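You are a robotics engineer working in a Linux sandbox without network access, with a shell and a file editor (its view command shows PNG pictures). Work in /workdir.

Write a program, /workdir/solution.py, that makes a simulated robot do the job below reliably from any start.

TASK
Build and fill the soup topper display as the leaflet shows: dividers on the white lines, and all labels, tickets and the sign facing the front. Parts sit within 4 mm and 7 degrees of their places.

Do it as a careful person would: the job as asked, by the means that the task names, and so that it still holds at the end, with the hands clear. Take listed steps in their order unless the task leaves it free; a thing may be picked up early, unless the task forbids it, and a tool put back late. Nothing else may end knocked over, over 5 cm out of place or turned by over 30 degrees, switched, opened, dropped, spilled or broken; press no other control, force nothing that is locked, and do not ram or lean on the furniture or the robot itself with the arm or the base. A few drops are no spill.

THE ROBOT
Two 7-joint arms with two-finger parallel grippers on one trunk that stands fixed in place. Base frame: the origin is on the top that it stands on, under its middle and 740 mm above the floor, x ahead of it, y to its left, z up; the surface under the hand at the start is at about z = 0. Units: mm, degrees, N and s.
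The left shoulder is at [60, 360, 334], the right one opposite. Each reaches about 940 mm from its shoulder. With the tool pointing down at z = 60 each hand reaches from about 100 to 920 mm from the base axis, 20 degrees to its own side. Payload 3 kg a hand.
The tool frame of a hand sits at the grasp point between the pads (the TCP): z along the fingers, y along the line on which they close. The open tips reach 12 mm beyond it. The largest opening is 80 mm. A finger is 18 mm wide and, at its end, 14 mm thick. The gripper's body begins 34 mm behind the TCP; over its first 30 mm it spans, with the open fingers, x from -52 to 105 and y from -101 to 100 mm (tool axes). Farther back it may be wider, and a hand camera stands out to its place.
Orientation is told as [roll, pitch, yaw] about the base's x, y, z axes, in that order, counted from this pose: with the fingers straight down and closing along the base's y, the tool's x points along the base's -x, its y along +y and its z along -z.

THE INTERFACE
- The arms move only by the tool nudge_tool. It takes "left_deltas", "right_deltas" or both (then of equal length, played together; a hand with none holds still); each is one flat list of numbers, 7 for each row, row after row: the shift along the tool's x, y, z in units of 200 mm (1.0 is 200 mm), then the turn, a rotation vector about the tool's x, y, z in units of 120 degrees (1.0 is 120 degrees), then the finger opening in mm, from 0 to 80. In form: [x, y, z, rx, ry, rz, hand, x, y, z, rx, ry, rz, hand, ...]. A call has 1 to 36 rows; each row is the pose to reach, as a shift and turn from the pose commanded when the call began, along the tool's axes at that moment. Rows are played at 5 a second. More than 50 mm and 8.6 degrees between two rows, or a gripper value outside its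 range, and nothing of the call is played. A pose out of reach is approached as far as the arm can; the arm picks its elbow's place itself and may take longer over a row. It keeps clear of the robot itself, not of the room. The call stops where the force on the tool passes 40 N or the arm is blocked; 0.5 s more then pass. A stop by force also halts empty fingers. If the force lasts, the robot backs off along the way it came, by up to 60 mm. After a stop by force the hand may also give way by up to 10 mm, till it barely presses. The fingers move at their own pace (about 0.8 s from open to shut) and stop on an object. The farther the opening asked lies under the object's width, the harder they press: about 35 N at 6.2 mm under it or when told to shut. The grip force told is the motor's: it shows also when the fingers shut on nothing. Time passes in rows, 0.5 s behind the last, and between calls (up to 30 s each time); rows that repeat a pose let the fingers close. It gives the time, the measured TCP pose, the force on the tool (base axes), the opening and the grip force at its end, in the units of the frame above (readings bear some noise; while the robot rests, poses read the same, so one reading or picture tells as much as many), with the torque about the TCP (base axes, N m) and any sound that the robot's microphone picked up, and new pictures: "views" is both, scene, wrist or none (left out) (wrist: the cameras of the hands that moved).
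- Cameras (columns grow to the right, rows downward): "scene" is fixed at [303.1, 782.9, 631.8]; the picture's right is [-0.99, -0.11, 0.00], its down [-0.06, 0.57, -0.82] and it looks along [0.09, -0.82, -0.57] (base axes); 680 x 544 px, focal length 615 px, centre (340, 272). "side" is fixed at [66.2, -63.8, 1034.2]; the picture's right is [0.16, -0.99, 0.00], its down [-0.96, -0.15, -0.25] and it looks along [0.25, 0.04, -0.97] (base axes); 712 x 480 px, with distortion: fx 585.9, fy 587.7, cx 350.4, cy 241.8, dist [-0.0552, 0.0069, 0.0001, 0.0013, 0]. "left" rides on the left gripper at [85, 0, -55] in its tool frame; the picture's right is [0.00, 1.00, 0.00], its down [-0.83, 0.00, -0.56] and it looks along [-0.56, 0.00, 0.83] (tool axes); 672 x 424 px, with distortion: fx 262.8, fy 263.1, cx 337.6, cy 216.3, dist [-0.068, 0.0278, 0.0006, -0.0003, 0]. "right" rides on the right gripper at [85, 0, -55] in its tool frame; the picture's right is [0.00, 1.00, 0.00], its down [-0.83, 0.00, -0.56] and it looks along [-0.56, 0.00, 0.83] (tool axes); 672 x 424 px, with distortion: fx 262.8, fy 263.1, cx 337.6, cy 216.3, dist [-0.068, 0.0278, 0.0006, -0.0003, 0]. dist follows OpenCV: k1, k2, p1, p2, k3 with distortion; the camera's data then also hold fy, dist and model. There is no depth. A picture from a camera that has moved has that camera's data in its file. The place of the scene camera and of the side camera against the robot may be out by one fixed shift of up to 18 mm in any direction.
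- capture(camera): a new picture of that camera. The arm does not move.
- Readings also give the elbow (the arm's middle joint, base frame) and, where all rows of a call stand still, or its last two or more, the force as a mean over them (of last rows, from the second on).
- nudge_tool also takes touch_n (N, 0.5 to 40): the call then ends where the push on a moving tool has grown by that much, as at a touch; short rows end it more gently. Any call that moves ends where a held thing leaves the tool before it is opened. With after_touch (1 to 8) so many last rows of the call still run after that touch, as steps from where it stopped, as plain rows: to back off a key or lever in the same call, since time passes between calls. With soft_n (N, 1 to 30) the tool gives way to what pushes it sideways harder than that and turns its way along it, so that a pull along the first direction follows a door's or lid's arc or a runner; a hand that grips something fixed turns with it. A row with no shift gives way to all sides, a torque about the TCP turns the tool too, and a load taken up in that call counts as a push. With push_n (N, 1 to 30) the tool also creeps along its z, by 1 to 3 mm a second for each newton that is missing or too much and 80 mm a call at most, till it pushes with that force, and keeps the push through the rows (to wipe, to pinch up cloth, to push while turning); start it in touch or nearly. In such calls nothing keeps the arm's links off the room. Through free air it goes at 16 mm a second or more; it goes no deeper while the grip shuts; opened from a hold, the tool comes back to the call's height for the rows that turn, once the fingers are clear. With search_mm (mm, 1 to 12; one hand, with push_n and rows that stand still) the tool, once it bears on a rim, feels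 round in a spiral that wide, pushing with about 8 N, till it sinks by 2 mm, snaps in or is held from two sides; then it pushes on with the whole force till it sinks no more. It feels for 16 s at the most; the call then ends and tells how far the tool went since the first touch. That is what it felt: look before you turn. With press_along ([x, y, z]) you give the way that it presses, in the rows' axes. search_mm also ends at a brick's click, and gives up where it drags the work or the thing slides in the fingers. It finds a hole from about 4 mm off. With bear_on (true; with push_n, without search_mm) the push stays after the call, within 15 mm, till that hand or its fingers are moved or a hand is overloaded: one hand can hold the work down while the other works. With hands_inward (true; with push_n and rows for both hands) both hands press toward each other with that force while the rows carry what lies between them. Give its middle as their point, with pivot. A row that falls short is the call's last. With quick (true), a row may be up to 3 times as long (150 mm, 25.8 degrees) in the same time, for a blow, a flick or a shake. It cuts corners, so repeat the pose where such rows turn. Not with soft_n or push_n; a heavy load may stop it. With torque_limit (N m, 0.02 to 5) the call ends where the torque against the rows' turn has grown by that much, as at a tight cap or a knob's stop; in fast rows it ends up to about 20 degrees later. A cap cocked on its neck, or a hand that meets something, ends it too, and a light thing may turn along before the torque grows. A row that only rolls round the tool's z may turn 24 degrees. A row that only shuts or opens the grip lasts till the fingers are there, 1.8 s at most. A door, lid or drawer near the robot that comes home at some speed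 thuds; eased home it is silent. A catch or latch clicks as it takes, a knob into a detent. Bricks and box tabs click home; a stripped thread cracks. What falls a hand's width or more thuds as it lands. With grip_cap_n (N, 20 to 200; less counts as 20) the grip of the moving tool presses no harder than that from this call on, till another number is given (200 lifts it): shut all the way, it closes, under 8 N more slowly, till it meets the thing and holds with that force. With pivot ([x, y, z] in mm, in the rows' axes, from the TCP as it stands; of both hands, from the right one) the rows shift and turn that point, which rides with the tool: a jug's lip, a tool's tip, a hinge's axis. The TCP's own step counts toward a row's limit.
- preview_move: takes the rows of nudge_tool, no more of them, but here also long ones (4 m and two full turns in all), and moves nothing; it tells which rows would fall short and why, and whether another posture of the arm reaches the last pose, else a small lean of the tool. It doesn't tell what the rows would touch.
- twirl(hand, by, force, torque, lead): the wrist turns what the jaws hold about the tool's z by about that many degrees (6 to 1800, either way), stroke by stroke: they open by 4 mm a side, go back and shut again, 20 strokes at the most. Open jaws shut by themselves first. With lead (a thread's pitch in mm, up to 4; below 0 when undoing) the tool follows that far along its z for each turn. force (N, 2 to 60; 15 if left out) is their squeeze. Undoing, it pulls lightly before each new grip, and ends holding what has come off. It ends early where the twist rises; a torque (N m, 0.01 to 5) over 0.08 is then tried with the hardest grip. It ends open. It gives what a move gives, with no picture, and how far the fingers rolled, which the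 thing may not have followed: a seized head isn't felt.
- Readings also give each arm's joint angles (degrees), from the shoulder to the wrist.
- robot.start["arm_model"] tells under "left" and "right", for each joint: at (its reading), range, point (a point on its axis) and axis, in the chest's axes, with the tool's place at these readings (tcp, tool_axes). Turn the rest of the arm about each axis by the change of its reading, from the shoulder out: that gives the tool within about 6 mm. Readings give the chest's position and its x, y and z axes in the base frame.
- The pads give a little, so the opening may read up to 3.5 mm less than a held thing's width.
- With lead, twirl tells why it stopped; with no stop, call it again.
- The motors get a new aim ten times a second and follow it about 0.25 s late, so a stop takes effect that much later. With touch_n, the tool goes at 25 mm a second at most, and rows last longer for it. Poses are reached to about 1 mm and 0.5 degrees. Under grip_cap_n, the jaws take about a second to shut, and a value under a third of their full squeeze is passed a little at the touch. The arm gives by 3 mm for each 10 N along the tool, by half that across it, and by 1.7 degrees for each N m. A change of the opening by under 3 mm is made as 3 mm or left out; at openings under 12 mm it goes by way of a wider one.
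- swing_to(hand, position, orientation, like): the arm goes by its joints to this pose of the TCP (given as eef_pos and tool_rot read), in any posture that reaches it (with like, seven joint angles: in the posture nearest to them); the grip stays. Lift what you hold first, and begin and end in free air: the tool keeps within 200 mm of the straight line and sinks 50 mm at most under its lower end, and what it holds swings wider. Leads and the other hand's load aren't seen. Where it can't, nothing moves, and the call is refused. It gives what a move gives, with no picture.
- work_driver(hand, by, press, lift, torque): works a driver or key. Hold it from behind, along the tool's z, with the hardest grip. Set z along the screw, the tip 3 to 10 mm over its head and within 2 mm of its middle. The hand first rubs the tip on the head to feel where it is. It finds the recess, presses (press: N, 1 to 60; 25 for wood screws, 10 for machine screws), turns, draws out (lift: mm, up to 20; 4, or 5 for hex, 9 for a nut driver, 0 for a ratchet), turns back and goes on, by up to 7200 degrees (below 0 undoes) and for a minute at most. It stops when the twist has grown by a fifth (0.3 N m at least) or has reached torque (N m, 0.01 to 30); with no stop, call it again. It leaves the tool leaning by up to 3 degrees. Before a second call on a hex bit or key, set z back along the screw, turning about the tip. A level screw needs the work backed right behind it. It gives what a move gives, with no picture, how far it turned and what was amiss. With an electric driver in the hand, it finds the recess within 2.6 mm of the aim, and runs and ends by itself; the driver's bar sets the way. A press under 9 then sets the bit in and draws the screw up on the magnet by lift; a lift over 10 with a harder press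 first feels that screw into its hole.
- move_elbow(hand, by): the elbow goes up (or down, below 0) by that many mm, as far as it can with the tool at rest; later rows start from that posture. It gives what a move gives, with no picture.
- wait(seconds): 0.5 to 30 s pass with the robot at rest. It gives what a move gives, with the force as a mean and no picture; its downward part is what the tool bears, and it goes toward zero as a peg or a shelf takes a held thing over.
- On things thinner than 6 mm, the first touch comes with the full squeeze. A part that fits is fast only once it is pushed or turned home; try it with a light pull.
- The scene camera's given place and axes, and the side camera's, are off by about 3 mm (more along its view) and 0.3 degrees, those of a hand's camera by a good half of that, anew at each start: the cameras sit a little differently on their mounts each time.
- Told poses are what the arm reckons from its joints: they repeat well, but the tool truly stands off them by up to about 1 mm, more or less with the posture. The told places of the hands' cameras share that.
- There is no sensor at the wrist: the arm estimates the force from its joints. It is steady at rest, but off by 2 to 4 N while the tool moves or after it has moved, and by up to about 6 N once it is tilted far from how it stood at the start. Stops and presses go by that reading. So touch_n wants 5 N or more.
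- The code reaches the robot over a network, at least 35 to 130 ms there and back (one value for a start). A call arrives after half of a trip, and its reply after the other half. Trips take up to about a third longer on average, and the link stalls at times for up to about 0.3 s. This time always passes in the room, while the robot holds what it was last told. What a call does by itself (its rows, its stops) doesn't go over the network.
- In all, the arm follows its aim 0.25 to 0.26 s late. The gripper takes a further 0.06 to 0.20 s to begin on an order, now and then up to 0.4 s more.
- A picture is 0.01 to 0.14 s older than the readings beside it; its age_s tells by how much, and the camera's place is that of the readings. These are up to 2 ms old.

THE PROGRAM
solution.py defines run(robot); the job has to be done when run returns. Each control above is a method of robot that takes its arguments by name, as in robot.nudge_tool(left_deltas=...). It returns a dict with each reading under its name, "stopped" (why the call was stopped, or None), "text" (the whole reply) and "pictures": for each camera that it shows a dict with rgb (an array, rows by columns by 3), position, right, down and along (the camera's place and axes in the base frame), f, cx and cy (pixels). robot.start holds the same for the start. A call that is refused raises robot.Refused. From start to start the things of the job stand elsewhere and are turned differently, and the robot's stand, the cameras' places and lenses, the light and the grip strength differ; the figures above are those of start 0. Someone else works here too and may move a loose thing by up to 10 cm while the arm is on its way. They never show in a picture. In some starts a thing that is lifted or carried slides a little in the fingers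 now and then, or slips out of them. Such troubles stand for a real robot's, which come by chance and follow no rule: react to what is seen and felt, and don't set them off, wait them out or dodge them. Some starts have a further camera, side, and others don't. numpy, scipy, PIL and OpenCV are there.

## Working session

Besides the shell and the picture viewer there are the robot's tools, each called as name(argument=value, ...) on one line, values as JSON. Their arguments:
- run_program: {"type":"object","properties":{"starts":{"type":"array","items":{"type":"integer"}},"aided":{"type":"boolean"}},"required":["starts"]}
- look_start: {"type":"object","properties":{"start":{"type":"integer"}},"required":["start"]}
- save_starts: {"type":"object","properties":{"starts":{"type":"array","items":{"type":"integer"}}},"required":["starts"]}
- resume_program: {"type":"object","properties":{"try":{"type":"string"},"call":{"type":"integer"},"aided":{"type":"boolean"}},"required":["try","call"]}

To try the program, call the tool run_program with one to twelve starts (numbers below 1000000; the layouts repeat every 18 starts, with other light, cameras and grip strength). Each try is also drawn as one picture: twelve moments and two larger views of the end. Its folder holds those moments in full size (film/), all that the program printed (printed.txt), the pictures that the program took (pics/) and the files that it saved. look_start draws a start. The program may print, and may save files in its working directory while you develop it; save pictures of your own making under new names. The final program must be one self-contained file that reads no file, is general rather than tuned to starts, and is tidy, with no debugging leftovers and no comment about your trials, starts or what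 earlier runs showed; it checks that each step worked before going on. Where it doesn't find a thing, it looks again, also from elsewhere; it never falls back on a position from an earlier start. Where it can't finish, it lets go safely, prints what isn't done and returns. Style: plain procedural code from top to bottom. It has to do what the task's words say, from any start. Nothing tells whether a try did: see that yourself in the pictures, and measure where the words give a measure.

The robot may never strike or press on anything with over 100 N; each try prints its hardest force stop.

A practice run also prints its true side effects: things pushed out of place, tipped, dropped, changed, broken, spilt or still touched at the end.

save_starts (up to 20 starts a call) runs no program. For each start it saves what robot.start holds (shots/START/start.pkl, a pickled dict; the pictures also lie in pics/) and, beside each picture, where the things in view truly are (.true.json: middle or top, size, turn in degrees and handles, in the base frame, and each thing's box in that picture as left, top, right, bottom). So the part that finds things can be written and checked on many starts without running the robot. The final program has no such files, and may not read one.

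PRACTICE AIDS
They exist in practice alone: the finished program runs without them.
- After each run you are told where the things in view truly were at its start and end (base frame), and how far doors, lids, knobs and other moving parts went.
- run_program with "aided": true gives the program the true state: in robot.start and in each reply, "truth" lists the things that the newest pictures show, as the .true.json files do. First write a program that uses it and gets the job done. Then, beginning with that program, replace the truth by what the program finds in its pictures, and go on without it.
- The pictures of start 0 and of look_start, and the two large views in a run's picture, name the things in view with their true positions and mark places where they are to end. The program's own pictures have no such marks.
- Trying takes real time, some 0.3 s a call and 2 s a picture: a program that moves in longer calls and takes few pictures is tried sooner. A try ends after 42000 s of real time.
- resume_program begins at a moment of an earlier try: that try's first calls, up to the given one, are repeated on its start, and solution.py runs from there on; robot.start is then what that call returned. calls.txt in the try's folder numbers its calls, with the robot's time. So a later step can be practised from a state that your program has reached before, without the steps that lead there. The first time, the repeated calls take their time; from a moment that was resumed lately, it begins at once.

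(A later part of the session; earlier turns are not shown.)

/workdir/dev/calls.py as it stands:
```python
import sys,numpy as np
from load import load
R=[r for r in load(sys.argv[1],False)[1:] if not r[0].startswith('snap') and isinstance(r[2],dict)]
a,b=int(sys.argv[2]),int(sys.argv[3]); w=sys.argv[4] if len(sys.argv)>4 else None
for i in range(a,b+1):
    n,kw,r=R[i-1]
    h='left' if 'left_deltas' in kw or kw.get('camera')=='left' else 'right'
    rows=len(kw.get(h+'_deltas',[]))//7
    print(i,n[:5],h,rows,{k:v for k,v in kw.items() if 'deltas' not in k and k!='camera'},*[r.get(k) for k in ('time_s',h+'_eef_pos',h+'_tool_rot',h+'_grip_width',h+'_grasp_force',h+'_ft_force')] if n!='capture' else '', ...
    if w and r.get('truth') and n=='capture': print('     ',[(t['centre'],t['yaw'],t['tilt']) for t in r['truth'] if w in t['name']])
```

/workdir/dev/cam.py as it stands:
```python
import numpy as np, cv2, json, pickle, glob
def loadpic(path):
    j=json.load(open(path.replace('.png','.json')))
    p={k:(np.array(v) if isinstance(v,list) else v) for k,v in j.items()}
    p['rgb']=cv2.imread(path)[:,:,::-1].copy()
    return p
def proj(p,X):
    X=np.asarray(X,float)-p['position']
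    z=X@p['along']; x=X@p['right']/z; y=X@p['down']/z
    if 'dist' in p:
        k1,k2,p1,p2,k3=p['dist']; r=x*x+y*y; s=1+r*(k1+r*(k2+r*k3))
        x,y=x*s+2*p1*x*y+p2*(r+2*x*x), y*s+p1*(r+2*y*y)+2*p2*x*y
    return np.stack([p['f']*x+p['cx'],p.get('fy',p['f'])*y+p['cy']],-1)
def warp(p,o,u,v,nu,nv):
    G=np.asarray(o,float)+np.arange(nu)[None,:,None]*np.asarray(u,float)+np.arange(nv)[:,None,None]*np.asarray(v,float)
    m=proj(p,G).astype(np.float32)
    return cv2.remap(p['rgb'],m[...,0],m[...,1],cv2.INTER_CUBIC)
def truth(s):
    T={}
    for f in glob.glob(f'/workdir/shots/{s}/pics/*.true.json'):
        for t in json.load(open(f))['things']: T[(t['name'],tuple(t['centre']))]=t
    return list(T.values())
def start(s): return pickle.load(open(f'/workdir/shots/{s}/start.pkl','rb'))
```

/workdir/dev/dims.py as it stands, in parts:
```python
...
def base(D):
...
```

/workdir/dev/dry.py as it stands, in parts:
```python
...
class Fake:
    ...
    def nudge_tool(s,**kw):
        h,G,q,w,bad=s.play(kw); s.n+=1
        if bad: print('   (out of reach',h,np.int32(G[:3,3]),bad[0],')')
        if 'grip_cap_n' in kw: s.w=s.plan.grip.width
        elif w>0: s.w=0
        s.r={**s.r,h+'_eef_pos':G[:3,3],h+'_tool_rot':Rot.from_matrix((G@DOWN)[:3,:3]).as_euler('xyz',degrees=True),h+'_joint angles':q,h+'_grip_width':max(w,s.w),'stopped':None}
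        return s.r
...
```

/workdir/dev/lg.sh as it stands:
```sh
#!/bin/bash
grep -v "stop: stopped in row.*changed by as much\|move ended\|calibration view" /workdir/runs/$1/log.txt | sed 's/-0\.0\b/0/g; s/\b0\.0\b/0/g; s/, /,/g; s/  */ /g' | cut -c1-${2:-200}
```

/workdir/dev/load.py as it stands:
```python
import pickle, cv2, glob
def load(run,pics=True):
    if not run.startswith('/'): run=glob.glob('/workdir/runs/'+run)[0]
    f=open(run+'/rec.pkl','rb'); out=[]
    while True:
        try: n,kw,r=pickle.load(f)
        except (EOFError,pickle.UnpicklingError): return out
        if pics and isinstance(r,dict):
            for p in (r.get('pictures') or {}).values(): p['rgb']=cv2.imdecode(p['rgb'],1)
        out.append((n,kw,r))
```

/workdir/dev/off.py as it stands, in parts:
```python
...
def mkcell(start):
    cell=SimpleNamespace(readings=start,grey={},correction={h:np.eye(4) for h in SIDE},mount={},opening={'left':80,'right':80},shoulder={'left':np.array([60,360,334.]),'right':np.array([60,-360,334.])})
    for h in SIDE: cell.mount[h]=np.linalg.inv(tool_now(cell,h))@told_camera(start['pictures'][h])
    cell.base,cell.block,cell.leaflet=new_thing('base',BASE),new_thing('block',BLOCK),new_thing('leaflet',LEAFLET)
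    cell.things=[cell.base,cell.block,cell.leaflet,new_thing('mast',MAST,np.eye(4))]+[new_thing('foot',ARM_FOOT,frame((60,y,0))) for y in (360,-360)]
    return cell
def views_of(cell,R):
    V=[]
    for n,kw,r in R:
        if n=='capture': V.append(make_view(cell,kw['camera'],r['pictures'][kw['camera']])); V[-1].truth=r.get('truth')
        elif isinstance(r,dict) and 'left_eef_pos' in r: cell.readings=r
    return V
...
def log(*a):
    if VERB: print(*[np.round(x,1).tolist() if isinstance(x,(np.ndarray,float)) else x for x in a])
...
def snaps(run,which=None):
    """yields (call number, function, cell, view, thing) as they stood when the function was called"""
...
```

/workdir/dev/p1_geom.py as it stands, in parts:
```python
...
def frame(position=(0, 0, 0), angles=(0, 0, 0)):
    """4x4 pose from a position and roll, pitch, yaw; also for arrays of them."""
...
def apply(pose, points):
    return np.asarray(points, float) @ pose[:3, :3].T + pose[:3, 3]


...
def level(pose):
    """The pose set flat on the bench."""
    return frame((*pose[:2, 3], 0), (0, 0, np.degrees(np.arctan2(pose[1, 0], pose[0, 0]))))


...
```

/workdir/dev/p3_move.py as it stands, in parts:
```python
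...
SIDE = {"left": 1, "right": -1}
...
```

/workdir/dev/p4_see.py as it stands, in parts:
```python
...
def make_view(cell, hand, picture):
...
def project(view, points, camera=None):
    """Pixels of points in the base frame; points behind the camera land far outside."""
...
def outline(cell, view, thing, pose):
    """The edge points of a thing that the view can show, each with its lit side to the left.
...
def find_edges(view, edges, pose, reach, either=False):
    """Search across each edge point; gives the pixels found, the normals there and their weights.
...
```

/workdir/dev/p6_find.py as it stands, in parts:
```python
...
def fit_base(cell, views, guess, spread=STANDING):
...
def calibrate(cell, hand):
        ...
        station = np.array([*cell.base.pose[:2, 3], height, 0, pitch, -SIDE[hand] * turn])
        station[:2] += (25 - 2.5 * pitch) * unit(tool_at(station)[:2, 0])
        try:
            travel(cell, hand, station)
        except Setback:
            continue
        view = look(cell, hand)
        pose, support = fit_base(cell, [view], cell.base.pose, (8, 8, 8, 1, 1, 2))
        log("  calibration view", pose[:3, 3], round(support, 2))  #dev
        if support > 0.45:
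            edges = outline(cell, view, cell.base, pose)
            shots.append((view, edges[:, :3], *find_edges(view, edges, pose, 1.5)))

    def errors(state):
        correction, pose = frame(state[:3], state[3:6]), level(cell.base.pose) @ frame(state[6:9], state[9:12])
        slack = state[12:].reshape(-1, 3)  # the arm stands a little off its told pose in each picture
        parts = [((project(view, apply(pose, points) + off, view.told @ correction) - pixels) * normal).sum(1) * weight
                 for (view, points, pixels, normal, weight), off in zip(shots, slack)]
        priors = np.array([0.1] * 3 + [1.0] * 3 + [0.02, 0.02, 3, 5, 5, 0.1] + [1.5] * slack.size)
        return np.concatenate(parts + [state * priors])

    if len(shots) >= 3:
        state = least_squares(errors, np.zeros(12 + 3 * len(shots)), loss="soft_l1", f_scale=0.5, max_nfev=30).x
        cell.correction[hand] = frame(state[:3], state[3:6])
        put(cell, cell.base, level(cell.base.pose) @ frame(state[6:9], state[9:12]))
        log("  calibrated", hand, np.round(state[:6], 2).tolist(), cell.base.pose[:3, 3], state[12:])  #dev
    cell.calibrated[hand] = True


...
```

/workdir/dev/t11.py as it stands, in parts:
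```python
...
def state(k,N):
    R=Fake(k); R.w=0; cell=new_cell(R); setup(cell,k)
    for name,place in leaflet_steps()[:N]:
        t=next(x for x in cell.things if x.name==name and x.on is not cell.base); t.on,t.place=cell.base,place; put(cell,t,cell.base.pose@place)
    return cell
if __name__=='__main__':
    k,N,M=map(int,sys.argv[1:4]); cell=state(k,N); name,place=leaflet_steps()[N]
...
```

```bash
cd /workdir; for s in 0 7 8 9 12 16; do echo "== $s"; dev/lg.sh 012_start$s 260 | grep "SLIP\|SETBACK\|truth\|old seat\|aside\|not there\|new plan\|stop:\|text:\|REFUSED" | head -24; done
```

```text
== 0
[54] stop: stopped in row 5 (right hand): the held thing left the tool; the commanded pose is now the measured one
[54] SLIP divider [367.8,176.8,69.7] from [366.3,245.2,10.0]
[54] SETBACK the divider left the fingers
[64] truth [{'name': 'lane divider','centre': [386.0,327.0,29.0],'size': [4.0,104.0,38.0],'yaw': -104.0,'tilt': 0,'foot_top_z': [10.0,48.0]},{'name': 'lane divider','centre': [376.0,286.0,29.0],'size': [4.0,104.0,38.0],'yaw': -104.0,'tilt': 0,'foot_top_z': [10
[64] in its old seat? 0.2
== 7
[124] aside: crouton carton [246.3,-64.0,0]
[176] new plan needed 1.9 179.8 []
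[196] aside: crouton carton [311.6,-280.6,0]
[313] new plan needed 2.7 24.7 []
== 8
[93] text: left hand out of reach,approached as far as the arm can: row 2 (row 2: joint 4 at its end (1 is at the shoulder); short by 7.0 mm and 0 degrees)
[93] SETBACK the left hand was stopped
[160] aside: crouton carton [341.1,-185.6,0]
[258] SETBACK the green ticket does not go into its seat
[316] SETBACK in putting back the green ticket does not go into its seat
[329] truth [{'name': 'green price ticket','centre': [206.0,300.0,7.0],'size': [32.0,3.0,40.0],'yaw': -102.0,'tilt': 106,'foot_top_z': [0,14.0]}]
[329] in its old seat? 0.1
== 9
[304] stop: stopped in row 13 (right hand): the arm was blocked (forearm on something outside); the commanded pose is now the measured one
[304] SETBACK the right hand was stopped on its way
[305] stop: stopped in row 3 (right hand): the arm was blocked; the commanded pose is now the measured one
[305] SETBACK the right hand was stopped on its way
[306] stop: stopped in row 3 (right hand): the arm was blocked (forearm on something outside); the commanded pose is now the measured one
[306] SETBACK the right hand was stopped on its way
[307] stop: stopped in row 3 (right hand): the arm was blocked (forearm on something outside); the commanded pose is now the measured one
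[307] SETBACK the right hand was stopped on its way
[308] stop: stopped in row 3 (right hand): the arm was blocked (forearm on something outside); the commanded pose is now the measured one
[308] SETBACK the right hand was stopped on its way
[309] stop: stopped in row 3 (right hand): the arm was blocked (forearm on something outside); the commanded pose is now the measured one
== 12
[291] stop: stopped in row 6 (right hand): the held thing left the tool; the commanded pose is now the measured one
[291] SLIP sign [455.3,254.3,55.7] from [455.3,254.2,10.0]
[291] SETBACK the sign left the fingers
[300] truth [{'name': 'header sign','centre': [451.0,254.0,83.0],'size': [170.0,6.0,146.0],'yaw': -103.0,'tilt': 4,'foot_top_z': [10.0,156.0]}]
[300] in its old seat? 0.4
== 16
[121] aside: crouton carton [252.6,-96.8,0]
[229] new plan needed 3.3 177.2 ['chili bottle']
[289] SETBACK the herb carton does not go into its seat
[364] SETBACK the herb carton does not go into its seat
[364] SETBACK in putting back there is no room to set the herb carton down
[377] truth [{'name': 'herb salt carton','centre': [404.0,-95.0,39.0],'size': [28.0,40.0,62.0],'yaw': -90.0,'tilt': 74,'foot_top_z': [12.0,67.0]},{'name': 'herb salt carton','centre': [205.0,-215.0,31.0],'size': [28.0,40.0,62.0],'yaw': 159.0,'tilt': 0,'foot_to
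[404] SETBACK not found: herb carton
[413] truth [{'name': 'herb salt carton','centre': [404.0,-95.0,39.0],'size': [28.0,40.0,62.0],'yaw': -90.0,'tilt': 74,'foot_top_z': [12.0,67.0]},{'name': 'herb salt carton','centre': [205.0,-215.0,31.0],'size': [28.0,40.0,62.0],'yaw': 159.0,'tilt': 0,'foot_to
[440] SETBACK not found: herb carton
[449] truth [{'name': 'herb salt carton','centre': [404.0,-95.0,39.0],'size': [28.0,40.0,62.0],'yaw': -90.0,'tilt': 74,'foot_top_z': [12.0,67.0]},{'name': 'herb salt carton','centre': [205.0,-215.0,31.0],'size': [28.0,40.0,62.0],'yaw': 159.0,'tilt': 0,'foot_to
[476] SETBACK not found: herb carton
```

```bash
cd /workdir; dev/lg.sh 012_start0 900 | grep "truth" | tr '}' '\n' | cut -c1-150; cd dev; python3 calls.py 012_start0 50 55; cd ..; dev/lg.sh 012_start8 190 | awk -F'[][]' '$2>=205 && $2<=232'
```

```text
[64] truth [{'name': 'lane divider','centre': [386.0,327.0,29.0],'size': [4.0,104.0,38.0],'yaw': -104.0,'tilt': 0,'foot_top_z': [10.0,48.0]
,{'name': 'lane divider','centre': [376.0,286.0,29.0],'size': [4.0,104.0,38.0],'yaw': -104.0,'tilt': 0,'foot_top_z': [10.0,48.0]
,{'name': 'lane divider','centre': [356.0,206.0,25.0],'size': [4.0,104.0,38.0],'yaw': 165.0,'tilt': 90,'foot_top_z': [23.0,27.0]
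,{'name': 'lane divider','centre': [367.0,80.0,31.0],'size': [4.0,104.0,38.0],'yaw': -90.0,'tilt': 0,'foot_top_z': [12.0,50.0]
]
50 nudge right 3 {} 89.9 [366.8, 245.3, 64.9] [0.1, 0.0, -13.5] 15.9 0.0 [-1.0, 1.3, 2.4] 
51 nudge right 8 {'touch_n': 7} 92.1 [368.0, 244.9, 40.9] [0.1, 0.0, -13.5] 15.9 0.1 [-0.8, 1.6, -0.1] 
52 nudge right 3 {'grip_cap_n': 200} 93.7 [368.0, 244.8, 41.0] [0.1, 0.0, -13.5] 4.1 35.1 [-0.8, 1.4, 0.2] 
53 nudge right 5 {} 95.3 [367.9, 244.8, 70.8] [0.1, 0.0, -13.5] 4.1 35.0 [-0.8, -0.2, -0.9] 
54 nudge right 13 {} 97.1 [368.5, 176.6, 101.0] [0.2, -0.1, -9.1] 0.0 26.9 [0.2, -0.1, 1.9] stopped in row 5 (right hand): the held thing left the tool; the comma
55 nudge right 5 {} 98.7 [368.3, 176.4, 179.7] [0.1, -0.1, -9.2] 0.0 27.3 [-0.1, -0.6, -0.3] 
[207] base [418.6,6.4,0] -0.3 support 0.73 swell -0.08
[207] held green ticket 0.73 0.74 [-1.4,-0.5,0,0,0,0] [-2.0,-0.5,0.4,0.1,0,0] ERR [-1.0,-1.0,-0.3] -0.2 tilt 0.3/0 ERR [-1.6,-1.0,-0.8] -0.2 tilt 0.2/0
[207] off aim [1.9,0.3,0.3,0.1,0.2,0.2]
[209] base [418.7,6.5,0] -0.3 support 0.71 swell -0.07
[209] held green ticket 0.69 0.74 [-1.2,-0.4,0,0.1,0,0] [-2.0,-0.3,0.6,0.3,0.4,0] ERR [0,-0.5,-0.7] -0.1 tilt 0.5/1 ERR [-0.7,-0.6,-1.3] -0.1 tilt 0.9/1
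[209] off aim [-0.7,0.3,-0.3,-0.5,-0.2,0.2]
[211] lowered: short 9.8 lateral [-0.3,0.2] [-0.5,-0.6,0.5] 31.3
[213] base [418.9,6.5,0.1] -0.4 support 0.72 swell -0.14
[213] held green ticket 0.75 0.78 [-1.4,-0.4,0,0,0,0] [-1.6,-0.3,0.3,0.3,-0.6,0] ERR [-0.6,-0.8,-1.0] -0.2 tilt 0.5/1 ERR [-0.9,-0.8,-1.3] -0.2 tilt 0.2/1
[213] off aim [0.2,-0.9,0.2,0,-0.3,0.2]
[215] lowered: short 10.3 lateral [-0.5,0.7] [-0.3,-0.4,0.4] 31.3
[217] base [418.8,6.6,0.1] -0.3 support 0.70 swell -0.12
[217] held green ticket 0.74 0.76 [-1.3,-0.5,0,0.1,0,0] [-2.6,-0.3,1.0,0.3,0,-0.1] ERR [-0.5,-0.9,-0.1] -0.6 tilt 0.5/1 ERR [-1.8,-1.0,-1.1] -0.6 tilt 0.5/1
[217] off aim [-0.2,-1.4,0.1,0,-0.3,-0.3]
[219] lowered: short 10.2 lateral [-0.1,0] [0.2,0,0.3] 31.3
[221] base [418.6,6.4,0.1] -0.3 support 0.67 swell -0.09
[221] held green ticket 0.74 0.71 [-1.2,-0.5,0,0.1,0,-0.1] [-2.0,-0.3,0.5,0.5,0.5,-0.1] ERR [0,-1.2,-0.6] -0.7 tilt 0.4/0 ERR [-0.7,-1.4,-1.1] -0.7 tilt 0.9/0
[221] off aim [-0.9,1.9,-0.2,0.1,-0.2,-0.4]
[223] base [418.4,6.5,0.2] -0.4 support 0.70 swell -0.05
[223] held green ticket 0.77 0.75 [-1.4,-0.4,0,0.1,0,-0.1] [-1.9,-0.3,0.4,0.3,-0.6,0] ERR [-0.8,-1.2,-0.7] -0.2 tilt 0.4/0 ERR [-1.4,-1.3,-1.1] -0.2 tilt 0.2/0
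[223] off aim [0.6,-0.4,0,0.1,-0.2,0.2]
[225] lowered: short 9.6 lateral [-0.2,-0.3] [-0.1,-0.2,0.2] 31.3
[227] base [418.6,6.7,0.2] -0.3 support 0.67 swell -0.09
[227] held green ticket 0.73 0.71 [-1.4,-0.4,0,0.1,0,0] [-2.0,-0.3,0.5,0.3,-0.1,0] ERR [-1.2,-0.7,-0.8] -0.7 tilt 0.4/0 ERR [-1.9,-0.7,-1.3] -0.7 tilt 0.2/0
[227] off aim [-0.1,-0.8,0.2,0.1,-0.2,-0.5]
[229] lowered: short 10.3 lateral [-0.5,0.3] [0.5,-0.4,0] 31.3
[231] base [418.8,6.6,0.1] -0.3 support 0.73 swell -0.11
[231] held green ticket 0.76 0.73 [-1.5,-0.4,0,0.1,0,-0.1] [-2.8,-0.2,0.9,0.4,0.3,0] ERR [-0.3,-0.4,-0.9] -0.2 tilt 0.3/1 ERR [-1.5,-0.4,-1.8] -0.2 tilt 0.2/1
[231] off aim [-1.2,-0.3,0.4,0.1,0.3,0.1]
```

```bash
cd /workdir; dev/lg.sh 012_start16 190 | awk -F'[][]' '($2>=165 && $2<=200) || ($2>=228 && $2<=252)'
```

```text
[166] base [418.2,-41.3,-0.3] 0.1 support 0.82 swell -0.06
[166] held green ticket 0.88 0.88 [0.1,0,0,-0.1,0,0] [0.3,0,-0.2,-0.1,0,0] ERR [0.7,-0.6,1.7] 0.1 tilt 0.4/13 ERR [0.7,-0.8,1.9] 0.1 tilt 0.5/13
[166] off aim [1.4,0.4,0.4,0.2,0.2,0]
[168] base [418.2,-41.0,-0.5] 0 support 0.83 swell -0.00
[168] held green ticket 0.87 0.85 [-0.1,0,0,-0.1,0,0] [-0.5,0,0.2,-0.2,0.2,0] ERR [0.1,-0.5,0.9] 0.1 tilt 0.5/13 ERR [0.1,-0.2,0.7] 0.1 tilt 0.5/13
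[168] off aim [0.2,-0.3,-0.1,0.3,0.2,0.1]
[170] lowered: short 8.1 lateral [-0.3,0] [2.1,-0.8,-0.7] 2.5
[172] base [418.1,-41.2,-0.3] 0.1 support 0.82 swell -0.06
[172] held green ticket 0.88 0.88 [0.3,0.1,0,0,0,0] [-0.2,0,0,-0.1,1.2,0] ERR [0.7,-0.8,1.0] 0.1 tilt 0.2/13 ERR [0.7,-0.6,1.0] 0.1 tilt 1.4/13
[172] off aim [-1.3,-0.5,-0.8,-0.2,0,0.1]
[174] base [418.0,-41.4,-0.4] 0 support 0.82 swell -0.08
[174] held green ticket 0.89 0.89 [0.1,0.1,0,0,0,0] [1.3,0.1,-0.6,0,-1.3,0] ERR [-0.3,-1.1,0.8] 0.1 tilt 0.2/13 ERR [-0.3,-1.9,1.5] 0.1 tilt 1.1/13
[174] off aim [0.2,-0.1,0.5,-0.2,0,0]
[176] lowered: short 13.8 lateral [0.8,-0.4] [1.3,-1.0,-0.7] 2.5
[178] base [418.1,-41.3,-0.2] 0.1 support 0.78 swell -0.07
[178] held green ticket 0.83 0.88 [0.1,0,0,-0.1,0,0] [-1.1,0.1,0.6,0,1.1,0] ERR [0.5,-0.8,1.7] 0.1 tilt 0.2/13 ERR [0.5,0,0.9] 0.1 tilt 1.3/13
[178] off aim [-0.5,1.0,-0.2,-0.2,0,0]
[180] lowered: short 6.6 lateral [0.4,1.2] [4.0,-1.4,0.1] 2.5
[182] base [418.2,-41.3,-0.1] 0 support 0.78 swell -0.01
[182] held green ticket 0.85 0.86 [0.1,-0.1,0,0,0,0] [-2.0,-0.1,0.4,0.1,4.2,0] ERR [0.1,-1.4,1.5] 0.1 tilt 0.4/13 ERR [0.1,-0.5,1.1] 0.1 tilt 4.6/13
[182] off aim [-2.0,-2.2,-0.8,0.1,-0.1,0.1]
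[184] base [418.3,-41.5,-0.2] 0 support 0.81 swell -0.07
[184] held green ticket 0.85 0.88 [0.1,0,0,0.1,0,0] [1.9,0,-0.9,0.1,-1.3,0] ERR [0.6,-1.1,1.1] 0.1 tilt 0.4/13 ERR [0.7,-2.4,2.3] 0.1 tilt 1.1/13
[184] off aim [0.5,0.3,0.4,0,-0.1,0.1]
[186] lowered: short 13.3 lateral [-0.3,0.1] [2.8,0.9,-0.3] 2.5
[188] base [418.2,-41.4,-0.3] 0.1 support 0.78 swell -0.11
[188] held green ticket 0.85 0.88 [-0.1,0,0,0,0,0] [-1.0,0,0,-0.1,2.4,0] ERR [-0.1,-0.4,1.1] 0.1 tilt 0.3/13 ERR [-0.1,-0.1,1.1] 0 tilt 2.5/13
[188] off aim [1.8,1.4,0.9,0,0.1,0]
[190] base [418.0,-41.2,-0.1] 0.1 support 0.83 swell -0.02
[190] held green ticket 0.88 0.91 [0.1,0.1,0,0,0,0] [-1.7,0.1,0.6,0,2.7,0] ERR [-0.3,-0.5,1.3] 0.1 tilt 0.4/13 ERR [-0.3,0.4,0.5] 0.1 tilt 3.0/13
[190] off aim [-0.3,0.3,-0.7,-0.3,-0.2,0]
[192] lowered: short 8.0 lateral [0.6,-0.1] [1.9,-0.1,0.2] 2.5
[194] base [418.2,-41.6,-0.3] 0 support 0.79 swell -0.06
[194] held green ticket 0.83 0.88 [-0.1,0,0,-0.1,0,0] [3.6,-0.1,-1.5,-0.1,-4.8,0] ERR [0.7,-1.4,1.5] 0.1 tilt 0.7/14 ERR [0.8,-3.5,3.4] 0 tilt 4.3/14
[194] off aim [1.0,-2.4,0.1,0.3,-0.3,0.1]
[196] base [418.1,-41.2,-0.5] 0.1 support 0.80 swell -0.05
[196] held green ticket 0.85 0.90 [0,0.2,0,0,0,0] [-1.2,0.1,0.5,0,1.7,0] ERR [-0.2,-0.4,1.0] 0.1 tilt 0.1/13 ERR [-0.2,0.2,0.4] 0 tilt 1.7/13
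[196] off aim [-0.4,0.7,-0.4,-0.1,0.1,-0.1]
[198] lowered: short 13.7 lateral [-0.1,-0.1] [2.9,-2.4,0.8] 2.5
[200] base [418.2,-41.3,-0.3] 0 support 0.83 swell -0.06
[200] held green ticket 0.86 0.91 [0.3,0.1,0,0,0,0] [-3.5,0.1,1.4,0,5.8,0] ERR [0.1,-1.3,1.7] 0 tilt 0.1/13 ERR [0.1,0.7,0] 0 tilt 5.8/13
[200] off aim [-2.0,1.7,-0.3,-0.1,0.1,0]
[229] herb carton [527.7,-197.0,0] 33.2 support 1.0 ERR [-1.3,-1.0,0] 0.2 tilt 0/0
[229] new plan needed 3.3 177.2 ['chili bottle']
[229] try herb carton right [527.7,-197.0,54.0,0,10.0,33.2] [439.8,-95.3,66.3,-0.2,10.1,0] cost 22.3 room 1.9
[230] preview: 14 right hand would fall short: row 9,10,11,12,13,14 (row 9: joint 2,7 at its end (1 is at the shoulder); short by 12.0 mm and 104.0 degrees; another posture of the ar
[230] try herb carton right [527.7,-197.0,54.0,0,0,213.2] [439.8,-95.3,66.3,0.2,-0.1,180.0] cost 25.2 room 2.9
[233] herb carton [527.2,-197.0,0] 33.2 support 1.0 ERR [-1.8,-1.0,0] 0.2 tilt 0/0
[236] gripped 27.2 17.7 [2.2,0.7,1.0]
[240] base [417.4,-41.8,-0.1] 0.1 support 0.85 swell -0.26
[240] held herb carton 0.87 1.00 [-0.2,0,0,0,0,0] [-2.0,-0.1,1.1,0,-0.7,0] ERR [-2.0,-0.3,0.7] -0.1 tilt 0.3/0 ERR [-4.2,-0.2,-0.4] -0.1 tilt 0.8/0
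[240] off aim [0.4,0.8,-0.7,0.4,1.0,-0.2]
[242] base [417.5,-42.1,0] 0 support 0.87 swell -0.28
[242] held herb carton 0.96 0.96 [0.1,-0.1,0,0,0,0] [-0.3,-0.1,0.3,0,0.1,0] ERR [-4.0,-0.1,-0.8] -0.1 tilt 0.1/1 ERR [-4.4,-0.1,-1.1] -0.1 tilt 0.2/1
[242] off aim [-0.2,0.1,-0.5,-0.1,0,-0.1]
[244] lowered: short 12.4 lateral [-1.0,0] [1.9,-1.3,1.1] 27.2
[246] base [417.6,-41.8,0] 0 support 0.88 swell -0.27
[246] held herb carton 0.96 0.96 [0,-0.2,0,0,0,0] [-0.3,-0.1,0.2,-0.1,-0.2,0] ERR [-3.5,-0.1,-1.2] -0.2 tilt 0.1/1 ERR [-3.9,-0.1,-1.4] -0.2 tilt 0.2/1
[246] off aim [-0.8,-0.3,0.4,-0.1,0.1,-0.2]
[248] lowered: short 13.1 lateral [-0.1,-0.4] [2.9,-0.6,0.9] 27.2
[250] base [417.4,-42.0,0] 0.1 support 0.87 swell -0.27
[250] held herb carton 0.96 0.96 [-0.1,0.1,0,0,0,0] [-0.2,0.1,0,0.1,-0.4,0.1] ERR [-4.1,-0.5,-1.4] 0.2 tilt 0.2/0 ERR [-4.4,-0.4,-1.4] 0.1 tilt 0.1/0
[250] off aim [0,-1.2,0.3,0.1,0,0.1]
[252] lowered: short 12.7 lateral [-0.2,0.8] [2.5,-0.8,0.4] 27.2
```

```bash
cd /workdir/dev
cat > posture.py <<'E'
import sys,numpy as np
from load import load
R=[r for r in load(sys.argv[1],False)[1:] if not r[0].startswith('snap') and isinstance(r[2],dict)]
for i in range(int(sys.argv[2]),int(sys.argv[3])+1):
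    n,kw,r=R[i-1]
    if n in('nudge_tool','swing_to','move_elbow'):
        h=kw.get('hand') or ('left' if 'left_deltas' in kw else 'right')
        if len(kw.get(h+'_deltas',[0]*99))//7>8: print(i,h,*[np.int32(np.round(r[h+k])).tolist() for k in('_eef_pos','_tool_rot','_joint angles','_elbow')])
E
python3 posture.py 012_start9 225 305; python3 - <<'E'
import cam,numpy as np
m=cam.start(9)['arm_model']; print(m['right']['range']); print(m['right']['point'],m['right']['axis'],m['right']['at'])
from load import load
for s in (0,7,8,9,12,16):
    R=[r[2] for r in load('012_start%d'%s,False)[1:] if isinstance(r[2],dict) and 'left_elbow' in r[2]]
    print(s,[ (np.min([r[h+'_elbow'] for r in R],0).round().tolist(),np.max([r[h+'_elbow'] for r in R],0).round().tolist()) for h in('left','right')])
E
```

```text
238 right [438, 1, 103] [1, 0, 0] [56, 19, -12, 133, 9, 29, 37] [173, -221, 607]
243 right [424, -419, 149] [0, 0, 62] [32, -12, -46, 161, -19, 29, -58] [81, -416, 655]
249 right [398, 1, 208] [0, 0, 0] [51, 1, -4, 137, 0, 41, 47] [121, -294, 648]
255 right [395, 2, 114] [0, -1, 0] [51, 13, -3, 139, 0, 27, 48] [160, -245, 623]
261 right [422, -224, 168] [0, 0, 123] [40, -10, -21, 158, -7, 32, -98] [94, -370, 659]
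268 right [434, -45, 228] [0, 0, 20] [39, -2, 1, 137, 0, 44, 20] [116, -312, 652]
269 right [439, 55, 174] [0, 0, -40] [44, 15, 4, 124, -2, 40, 89] [172, -244, 618]
275 right [440, 56, 117] [0, 0, -39] [46, 22, 1, 125, -1, 34, 87] [192, -219, 597]
279 right [519, -420, 502] [0, 0, 0] [26, -20, -28, 112, -10, 86, 1] [42, -412, 656]
287 right [208, -260, 161] [0, 40, 81] [56, -25, -5, 172, -21, 70, -15] [34, -411, 656]
293 right [384, -17, 229] [0, 40, -8] [87, 19, -54, 119, 39, 88, 23] [135, -216, 617]
300 right [398, 55, 117] [0, 40, -40] [84, 33, -46, 121, 70, 71, 34] [143, -149, 569]
304 right [488, -278, 401] [-1, 11, -10] [75, -29, -55, 122, -18, 86, 39] [96, -488, 633]
305 right [489, -281, 406] [-1, 11, -10] [75, -30, -55, 122, -18, 87, 38] [95, -488, 633]
[[-164.0, 164.0], [-99.0, 99.0], [-164.0, 164.0], [6.0, 174.0], [-164.0, 164.0], [-33.0, 179.0], [-209.0, 119.0]]
[[60.0, -360.0, 0.0], [60.0, -360.0, 0.0], [74.2, -357.2, 315.7], [153.3, -334.1, 311.9], [513.7, -228.7, 196.8], [513.7, -228.7, 196.8], [598.1, -204.0, 89.7]] [[0.0, 0.0, 1.0], [-0.1955, 0.9807, 0.0], [0.045, 0.009, 0.9989], [-0.2795, 0.9601, 0.004], [0.8378, 0.2459, -0.4874], [-0.2817, 0.9595, -0.0001], [-0.0011, -0.0004, -1.0]] [11.27, 2.63, 4.96, 116.55, -0.26, 60.9, 16.4]
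0 [([-34.0, 354.0, 647.0], [71.0, 376.0, 660.0]), ([-29.0, -441.0, 493.0], [225.0, -115.0, 660.0])]
7 [([-113.0, 162.0, 562.0], [202.0, 477.0, 660.0]), ([-43.0, -441.0, 452.0], [265.0, -73.0, 660.0])]
8 [([-128.0, 116.0, 530.0], [199.0, 541.0, 660.0]), ([-33.0, -393.0, 440.0], [269.0, -75.0, 660.0])]
9 [([-125.0, 140.0, 518.0], [192.0, 557.0, 660.0]), ([-30.0, -488.0, 464.0], [242.0, -79.0, 660.0])]
12 [([-111.0, 63.0, 434.0], [193.0, 477.0, 660.0]), ([-29.0, -439.0, 425.0], [276.0, -66.0, 660.0])]
16 [([-130.0, 115.0, 506.0], [199.0, 583.0, 660.0]), ([-59.0, -437.0, 458.0], [274.0, -87.0, 660.0])]
```

```bash
cd /workdir/dev; cat t6.py; ../dev/lg.sh 012_start16 190 | awk -F'[][]' '($2>=155 && $2<=165)'; rm -f ../view/a.png; python3 t6.py 012_start16 159 166 233 240
```

```text
from off import *
import off; off.VERB=True
ims=[]; first={}
def show(cell,v,t,z=3):
    im=cv2.resize(np.clip((v.rgb*v.gain)[...,::-1]*100,0,255).astype(np.uint8),None,fx=z,fy=z,interpolation=cv2.INTER_CUBIC)
    for th in [t]+([t.on] if t.on else []):
        e=outline(cell,v,th,th.pose)
        if not len(e): continue
        q,nrm,w=find_edges(v,e,th.pose,1.5,th.hand is not None); p=project(v,apply(th.pose,e[:,:3])); ok=(w>0)&(np.linalg.norm(q-p,axis=1)<1)
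        for a,o in zip(p,ok): cv2.circle(im,tuple(np.int32(((a+.5)*z-.5)*16)),22,(0,255,0) if o else (0,0,255),-1,cv2.LINE_AA,4)
    return im[::-1,::-1].copy()
for n,f,cell,v,t in snaps(sys.argv[1]):
    k=[o is t for o in cell.things].index(True)
    if f=='locate_load' and t.taken is None: t.taken=first.setdefault(k,t.in_tool)
    if str(n) in sys.argv[2:]:
        old=t.pose; on=t.on
        try: globals()[f](cell,v,t)
        except Setback as e: print(e); t.pose=old
        im=crop(show(cell,v,t),v,apply(t.pose,t.kind.cloud),3,120); cv2.putText(im,str(n),(5,25),0,0.8,(0,255,255),2); ims.append(im[:1000,:900])
sheet('a',ims,min(len(ims),max(1,1900//max(i.shape[1] for i in ims))))
[156] base [418.1,-41.1,-0.3] 0 support 0.83 swell 0.01
[156] held green ticket 0.83 0.90 [0,0,0,0.1,0,0] [2.5,0,-0.8,0.1,-3.6,0] ERR [0,1.0,0.5] 0 tilt 0.3/10 ERR [0,-0.4,1.5] 0 tilt 3.3/10
[156] off aim [-3.5,-0.2,0.6,0.1,3.5,-0.1]
[158] base [418.1,-41.2,-0.3] 0 support 0.84 swell -0.09
[158] held green ticket 0.87 0.92 [0.1,0.1,0,0,0,0] [0.1,0.1,-0.2,0,1.2,0] ERR [0.5,-0.5,1.1] 0.1 tilt 0.2/13 ERR [0.5,-0.7,1.4] 0 tilt 1.1/13
[158] off aim [0.7,0,-0.4,-0.4,0.3,0]
[160] lowered: short 8.1 lateral [-0.1,-0.5] [3.6,-0.5,-0.4] 2.5
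[162] base [418.1,-41.3,-0.5] 0.1 support 0.84 swell -0.14
[162] held green ticket 0.87 0.87 [0.2,0.1,0,0,0,-0.1] [0.1,0.1,0.2,-0.1,-0.3,0] ERR [0.2,-1.3,1.1] 0.2 tilt 0.7/14 ERR [0.2,-1.3,0.9] 0.1 tilt 0.4/14
[162] off aim [-0.5,-0.2,-0.3,0.1,-0.5,0.1]
[164] lowered: short 13.3 lateral [0.2,0.2] [2.1,-0.9,0.4] 2.5
    held green ticket 0.88 0.88 [0.1, 0.0, -0.0, -0.1, 0.0, -0.0] [0.3, 0.0, -0.2, -0.1, -0.0, -0.0] ERR [0.7, -0.6, 1.7] 0.1 tilt 0.4/13 ERR [0.7, -0.8, 1.9] 0.1 tilt 0.5/13
    herb carton [527.2, -197.0, -0.0] 33.2 support 1.0 ERR [-1.8, -1.0, -0.0] 0.2 tilt 0.0/0
    held herb carton 0.87 1.00 [-0.2, 0.0, 0.0, 0.0, -0.0, 0.0] [-2.0, -0.1, 1.1, -0.0, -0.7, -0.0] ERR [-2.0, -0.3, 0.7] -0.1 tilt 0.3/0 ERR [-4.2, -0.2, -0.4] -0.1 tilt 0.8/0
```

View /workdir/view/a.png

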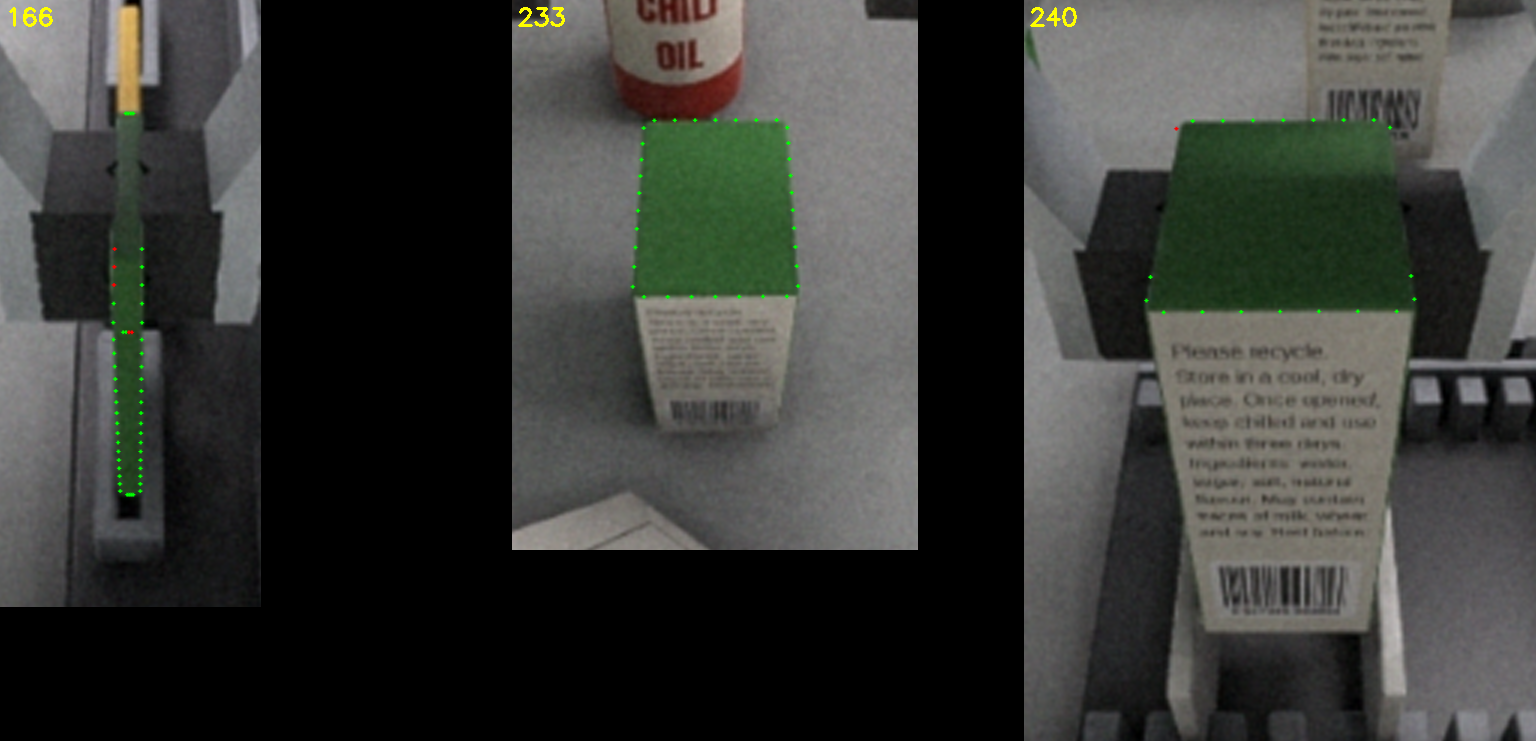

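```bash
cd /workdir/dev; ./lg.sh 012_start16 190 | awk -F'[][]' '($2>=143 && $2<=155)'; python3 calls.py 012_start16 146 154 green
```

```text
[144] gripped 2.5 43.6 [2.4,-0.9,2.0]
[148] base [418.3,-41.4,0] 0.1 support 0.79 swell 0.06
[148] held green ticket 0.92 0.92 [-1.2,-0.1,0,-0.1,0,0] [-2.0,-0.1,0.6,-0.1,0.2,0] ERR [-0.1,2.2,0.6] -0.1 tilt 0.3/0 ERR [-0.2,3.0,-0.1] 0 tilt 0.5/0
[148] off aim [1.8,0.4,-0.5,0,0,-0.1]
[150] base [418.1,-41.5,-0.2] 0.1 support 0.77 swell 0.01
[150] held green ticket 0.76 0.90 [-0.9,-0.1,0,0,0,0] [2.6,-0.2,0.5,-0.3,-9.3,-0.1] ERR [0.1,1.1,0.2] -0.1 tilt 0.3/0 ERR [0.1,0,0] 0.1 tilt 9.1/0
[150] off aim [-4.0,0,0.5,0.3,9.4,0]
[152] base [418.1,-41.4,-0.4] 0 support 0.82 swell -0.05
[152] held green ticket 0.86 0.89 [0.1,0.1,0,0,0,0] [1.4,0.1,-0.4,0.1,-1.8,0] ERR [0.6,0.1,0.2] 0 tilt 0.5/10 ERR [0.6,-0.6,0.7] 0 tilt 1.3/10
[152] off aim [-0.5,0.4,-0.3,-0.3,-0.3,0]
[154] lowered: short 7.5 lateral [0.2,0.9] [3.4,-1.0,1.1] 2.5
146 nudge right 16 {} 261.5 [337.6, -95.6, 76.3] [0.5, 0.0, 90.1] 2.5 44.2 [4.0, 0.2, -1.0] 
147 nudge right 2 {} 262.6 [339.7, -94.8, 65.0] [0.0, 0.2, 90.1] 2.5 44.2 [2.0, 0.0, -1.2] 
148 captu right 0 {} 
      [([340.0, -96.0, 50.0], -90.0, 0)]
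149 nudge right 3 {} 264.1 [339.1, -96.8, 66.0] [0.0, 0.2, 90.1] 2.5 44.2 [2.0, -0.4, 0.3] 
150 captu right 0 {} 
      [([339.0, -97.0, 51.0], -90.0, 0)]
151 nudge right 4 {} 265.8 [339.5, -93.1, 65.0] [-0.6, 9.9, 90.0] 2.5 44.0 [3.6, -0.3, -1.4] 
152 captu right 0 {} 
      [([339.0, -96.0, 50.0], -90.0, 10)]
153 nudge right 2 {} 267.1 [338.6, -92.6, 63.0] [-0.1, 9.6, 90.0] 2.5 44.1 [3.7, -0.2, -1.0] 
154 nudge right 13 {'touch_n': 7} 269.5 [339.3, -91.6, 54.7] [-0.1, 9.6, 90.0] 2.5 43.9 [3.4, -1.0, 1.1] stopped in row 8 (right hand): the force on the tool changed by as muc
```

```bash
cd /workdir/dev; grep -h "calibrat" ../runs/012_start16/log.txt | cut -c1-200; cat > t13.py <<'E'
from off import *
import re
def calib_views(run,hand):
    L=open('/workdir/runs/%s/log.txt'%run).read().split('\n'); ns=[];cur=[]
    for l in L:
        if 'calibration view' in l: cur.append(int(l[1:l.index(']')]))
        if 'calibrated' in l:
            if hand in l: ns=cur
            cur=[]
    R=load(run); n=0; rd=R[0][2]; V=[]; cell=None
    for s in snaps(run): cell=s[2]; break
    cell.correction={h:np.eye(4) for h in SIDE}
    for name,kw,r in R[1:]:
        if isinstance(r,dict):
            n+=1
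            if name=='capture' and n in ns: cell.readings=rd; V.append(make_view(cell,hand,r['pictures'][hand])); V[-1].pic=r['pictures'][hand]
            elif 'left_eef_pos' in r: rd=r
    return cell,V
def solve(cell,V,extra=False,wr=1.0,ws=1.5):
    shots=[]
    for view in V:
        pose,support=fit_base(cell,[view],cell.base.pose,(8,8,8,1,1,2)); e=outline(cell,view,cell.base,pose); shots.append((view,e[:,:3],*find_edges(view,e,pose,1.5)))
    def errors(state,split=False):
        correction,pose=frame(state[:3],state[3:6]),level(cell.base.pose)@frame(state[6:9],state[9:12]); slack=state[15:].reshape(-1,3); parts=[]
        for (view,points,pixels,normal,weight),off_ in zip(shots,slack):
            l=view.lens; view.lens=(l[0]*(1+state[12]/100),l[1]*(1+state[12]/100+state[13]/100),l[2],l[3])
            parts.append((((project(view,apply(pose,points)+off_,view.told@correction)-pixels)*normal).sum(1)+state[14])*weight); view.lens=l
        if split: return parts
        pr=np.array([0.1]*3+[wr]*3+[.02,.02,3,5,5,.1]+[.1 if extra else 100]*2+[.1 if extra else 100]+[ws]*slack.size)
        return np.concatenate(parts+[state*pr])
    s=least_squares(errors,np.zeros(15+3*len(shots)),loss='soft_l1',f_scale=.5,max_nfev=40).x
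    return s,[round(float(np.median(np.abs(p[p!=0]))),2) for p in errors(s,True)]
if __name__=='__main__':
  for run in sys.argv[1:]:
    for hand in SIDE:
        cell,V=calib_views(run,hand)
        if not V: continue
        print(run,hand,'ages',[round(v.pic['age_s'],2) for v in V])
        for ex in (False,True):
            s,res=solve(cell,V,ex); print('  ',np.round(s[:6],2),'base',np.round(s[6:12],2),'lens',np.round(s[12:15],2),'slack',np.round(np.abs(s[15:]).reshape(-1,3).max(1),1),res)
E
python3 t13.py 012_start16 012_start8 012_start7
```

```text
[17]   calibration view [415.7, -43.8, -0.4] 0.7
[19]   calibration view [413.8, -41.1, -2.8] 0.9
[21]   calibration view [417.3, -37.5, -1.5] 0.9
[23]   calibration view [421.7, -44.6, -1.7] 1.0
[25]   calibration view [421.0, -40.1, -3.4] 1.0
[27]   calibration view [420.7, -41.4, -1.1] 0.7
[27]   calibrated right [-0.76, -0.94, -3.5, 0.42, 0.05, 0.05] [417.8, -41.9, -0.0] [1.7, 0.1, 1.2, -0.1, -0.1, -0.4, -0.1, 0.2, -0.1, 0.1, -0.3, -0.3, 0.1, 0.1, -0.1, -1.2, -0.1, 0.6]
[76]   calibration view [415.7, -40.4, -0.2] 0.9
[78]   calibration view [415.2, -42.3, -0.8] 0.9
[80]   calibration view [417.2, -44.9, -0.3] 0.9
[82]   calibration view [420.3, -41.2, -0.3] 0.9
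[84]   calibration view [420.1, -43.7, -1.2] 1.0
[86]   calibration view [420.3, -43.0, -0.3] 0.9
[86]   calibrated left [0.84, -0.59, -1.55, 0.33, 0.03, -0.24] [418.0, -42.2, -0.0] [-0.0, 0.1, -0.0, -0.0, 0.0, -0.1, -0.0, -0.1, 0.0, -0.2, -0.3, -0.0, 0.2, 0.1, 0.1, 0.1, 0.1, -0.0]
012_start16 left ages [0.02, 0.04, 0.05, 0.03, 0.04, 0.04]
   [ 0.72  0.12 -1.27  0.47  0.05 -0.22] base [ 0.07 -0.28 -0.02 -0.04 -0.1   0.16] lens [-0.    0.   -0.07] slack [0.2 0.2 0.2 0.2 0.3 1.4] [0.14, 0.14, 0.22, 0.16, 0.17, 0.35]
   [ 0.7   0.3   0.56  0.52  0.06 -0.24] base [ 0.07 -0.28 -0.01 -0.04 -0.12  0.18] lens [-0.77 -0.   -0.09] slack [0.2 0.1 0.2 0.2 0.3 0.9] [0.14, 0.14, 0.22, 0.17, 0.17, 0.34]
012_start16 right ages [0.04, 0.03, 0.02, 0.04, 0.03, 0.05]
   [-0.58 -1.66 -3.67  0.26  0.02 -0.07] base [-0.03 -0.02 -0.02 -0.09 -0.09  0.1 ] lens [-0.    0.   -0.01] slack [0.1 0.2 0.1 0.2 0.2 1.4] [0.17, 0.12, 0.19, 0.19, 0.14, 0.35]
   [-0.57 -1.5  -2.23  0.3   0.02 -0.05] base [-0.03 -0.01 -0.02 -0.08 -0.1   0.09] lens [-0.6  -0.   -0.02] slack [0.1 0.1 0.1 0.2 0.1 1.1] [0.19, 0.11, 0.19, 0.19, 0.13, 0.34]
012_start8 left ages [0.03, 0.04, 0.02, 0.02, 0.04, 0.03]
   [ 1.36  2.66  2.43  0.09 -0.04  0.22] base [-0.22  0.89 -0.03 -0.07 -0.04  0.23] lens [-0.   -0.   -0.01] slack [0.3 0.1 0.4 0.1 0.3 0.3] [0.17, 0.18, 0.22, 0.18, 0.15, 0.22]
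   [ 1.36  2.98  3.84  0.17 -0.04  0.22] base [-0.16  0.89 -0.02 -0.07 -0.06  0.24] lens [-0.59 -0.09 -0.02] slack [0.4 0.2 0.4 0.1 0.2 0.2] [0.17, 0.17, 0.22, 0.18, 0.15, 0.23]
012_start8 right ages [0.03, 0.04, 0.04, 0.04, 0.03, 0.04]
   [ 0.98  1.66 -0.68  0.01  0.05 -0.16] base [ 0.   -0.01  0.01 -0.09  0.03 -0.  ] lens [-0.   -0.    0.12] slack [0.4 0.3 0.2 0.4 0.2 0.3] [0.29, 0.26, 0.24, 0.33, 0.22, 0.31]
   [ 0.93  2.4   1.09  0.17  0.06 -0.18] base [ 0.03 -0.    0.02 -0.09  0.02  0.01] lens [-0.7  -0.2   0.14] slack [0.4 0.3 0.2 0.5 0.4 0.8] [0.28, 0.24, 0.24, 0.3, 0.23, 0.32]
012_start7 left ages [0.04, 0.05, 0.02, 0.03, 0.03, 0.03]
   [ 1.29  0.89 -1.33 -0.11 -0.11 -0.21] base [-0.32  0.43 -0.03  0.05  0.08  0.14] lens [-0.   -0.    0.03] slack [0.2 0.1 0.1 0.3 0.2 0.2] [0.25, 0.25, 0.27, 0.26, 0.18, 0.28]
   [ 1.31  1.29  0.08 -0.01 -0.11 -0.21] base [-0.24  0.43 -0.01  0.06  0.07  0.13] lens [-0.59 -0.1   0.06] slack [0.1 0.  0.1 0.4 0.2 0.3] [0.25, 0.23, 0.26, 0.24, 0.19, 0.28]
012_start7 right ages [0.05, 0.04, 0.04, 0.03, 0.03, 0.04]
   [ 1.48 -0.62 -0.62  0.05  0.21 -0.18] base [ 0.    0.   -0.01  0.04  0.06  0.01] lens [-0.   -0.   -0.07] slack [0.1 0.2 0.1 0.2 0.1 0.2] [0.13, 0.11, 0.19, 0.12, 0.12, 0.17]
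   [ 1.45  0.02  0.64  0.19  0.22 -0.19] base [0.05 0.01 0.01 0.04 0.06 0.02] lens [-0.46 -0.22 -0.08] slack [0.1 0.3 0.1 0.1 0.1 0.4] [0.13, 0.11, 0.18, 0.12, 0.13, 0.17]
```

```bash
cd /workdir; for k in divider ticket herb crouton bottle sign; do echo -n "$k: "; for s in 0 7 8 9 12; do awk -v k=$k '/STEP/{on=index($0,k)} /aside/{a=1} /try/{if(index($0,k))a=0} on&&!a&&/lowered/{printf "%s ",$4}' runs/012_start$s/log.txt; echo -n "| "; done; echo; done; cp solution.py dev/sol_012.py; cat > solution.py <<'E'
import numpy as np
def run(robot):
    def nd(rows,**k):
        r=robot.nudge_tool(right_deltas=[float(v) for row in rows for v in (row[0]/200,row[1]/200,row[2]/200,0,0,0,0)],**k)
        T=[(t['centre'],t['yaw'],t['tilt']) for t in r.get('truth') or [] if 'green' in t['name'] or 'base' in t['name']]
        print(r['time_s'],r['right_eef_pos'],r['right_tool_rot'],r['right_ft_force'],(r['stopped'] or '')[:60],T if k.get('views') else '')
        return r
    for dx,dy in ((0,0),(1.5,1.5),(-2,0)):
        nd([(dx,dy,0)]*2); nd([(0,0,k) for k in (2,4,6,8,10)],touch_n=7)
        r=nd([(0,0,0)]*2,push_n=8,search_mm=4,views='wrist')
        print([l for l in r['text'].split('\n') if not l.startswith(('left','right','chest','time'))][:2])
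        z=66-r['right_eef_pos'][2]; nd([(0,0,-z/2),(0,0,-z),(0,0,-z)])
E
grep -n "^148\|^ *148" runs/012_start16/calls.txt | cut -c1-100; head -3 runs/012_start16/calls.txt | cut -c1-150
```

```text
divider: 12.7 0.0 | 0.3 0.2 0.5 0.4 | 0.3 -0.6 0.9 -0.3 | 0.5 0.0 -0.3 0.4 | 0.0 0.5 -0.1 0.2 | 
ticket: | 0.2 -0.3 -0.2 | 10.2 9.9 10.1 9.8 10.6 -0.3 9.8 10.3 10.2 9.6 10.3 9.1 10.6 9.1 9.5 8.7 9.0 8.7 8.8 8.8 9.0 8.9 8.8 8.6 8.7 7.6 | 0.2 8.3 -0.2 -0.3 | -0.2 -0.1 -0.1 | 
herb: | 0.1 -1.0 | | 0.7 -0.1 | -0.1 1.1 | 
crouton: | 0.5 0.7 | | -1.2 -1.8 -1.0 0.3 | -0.3 -0.8 | 
bottle: | -0.1 0.0 -0.1 | | 0.0 0.4 | -0.2 -0.1 0.0 | 
sign: | 0.7 | | | | 
148:148 262.7 s capture
1 2.3 s nudge_tool
2 2.4 s capture
3 5.9 s nudge_tool
```

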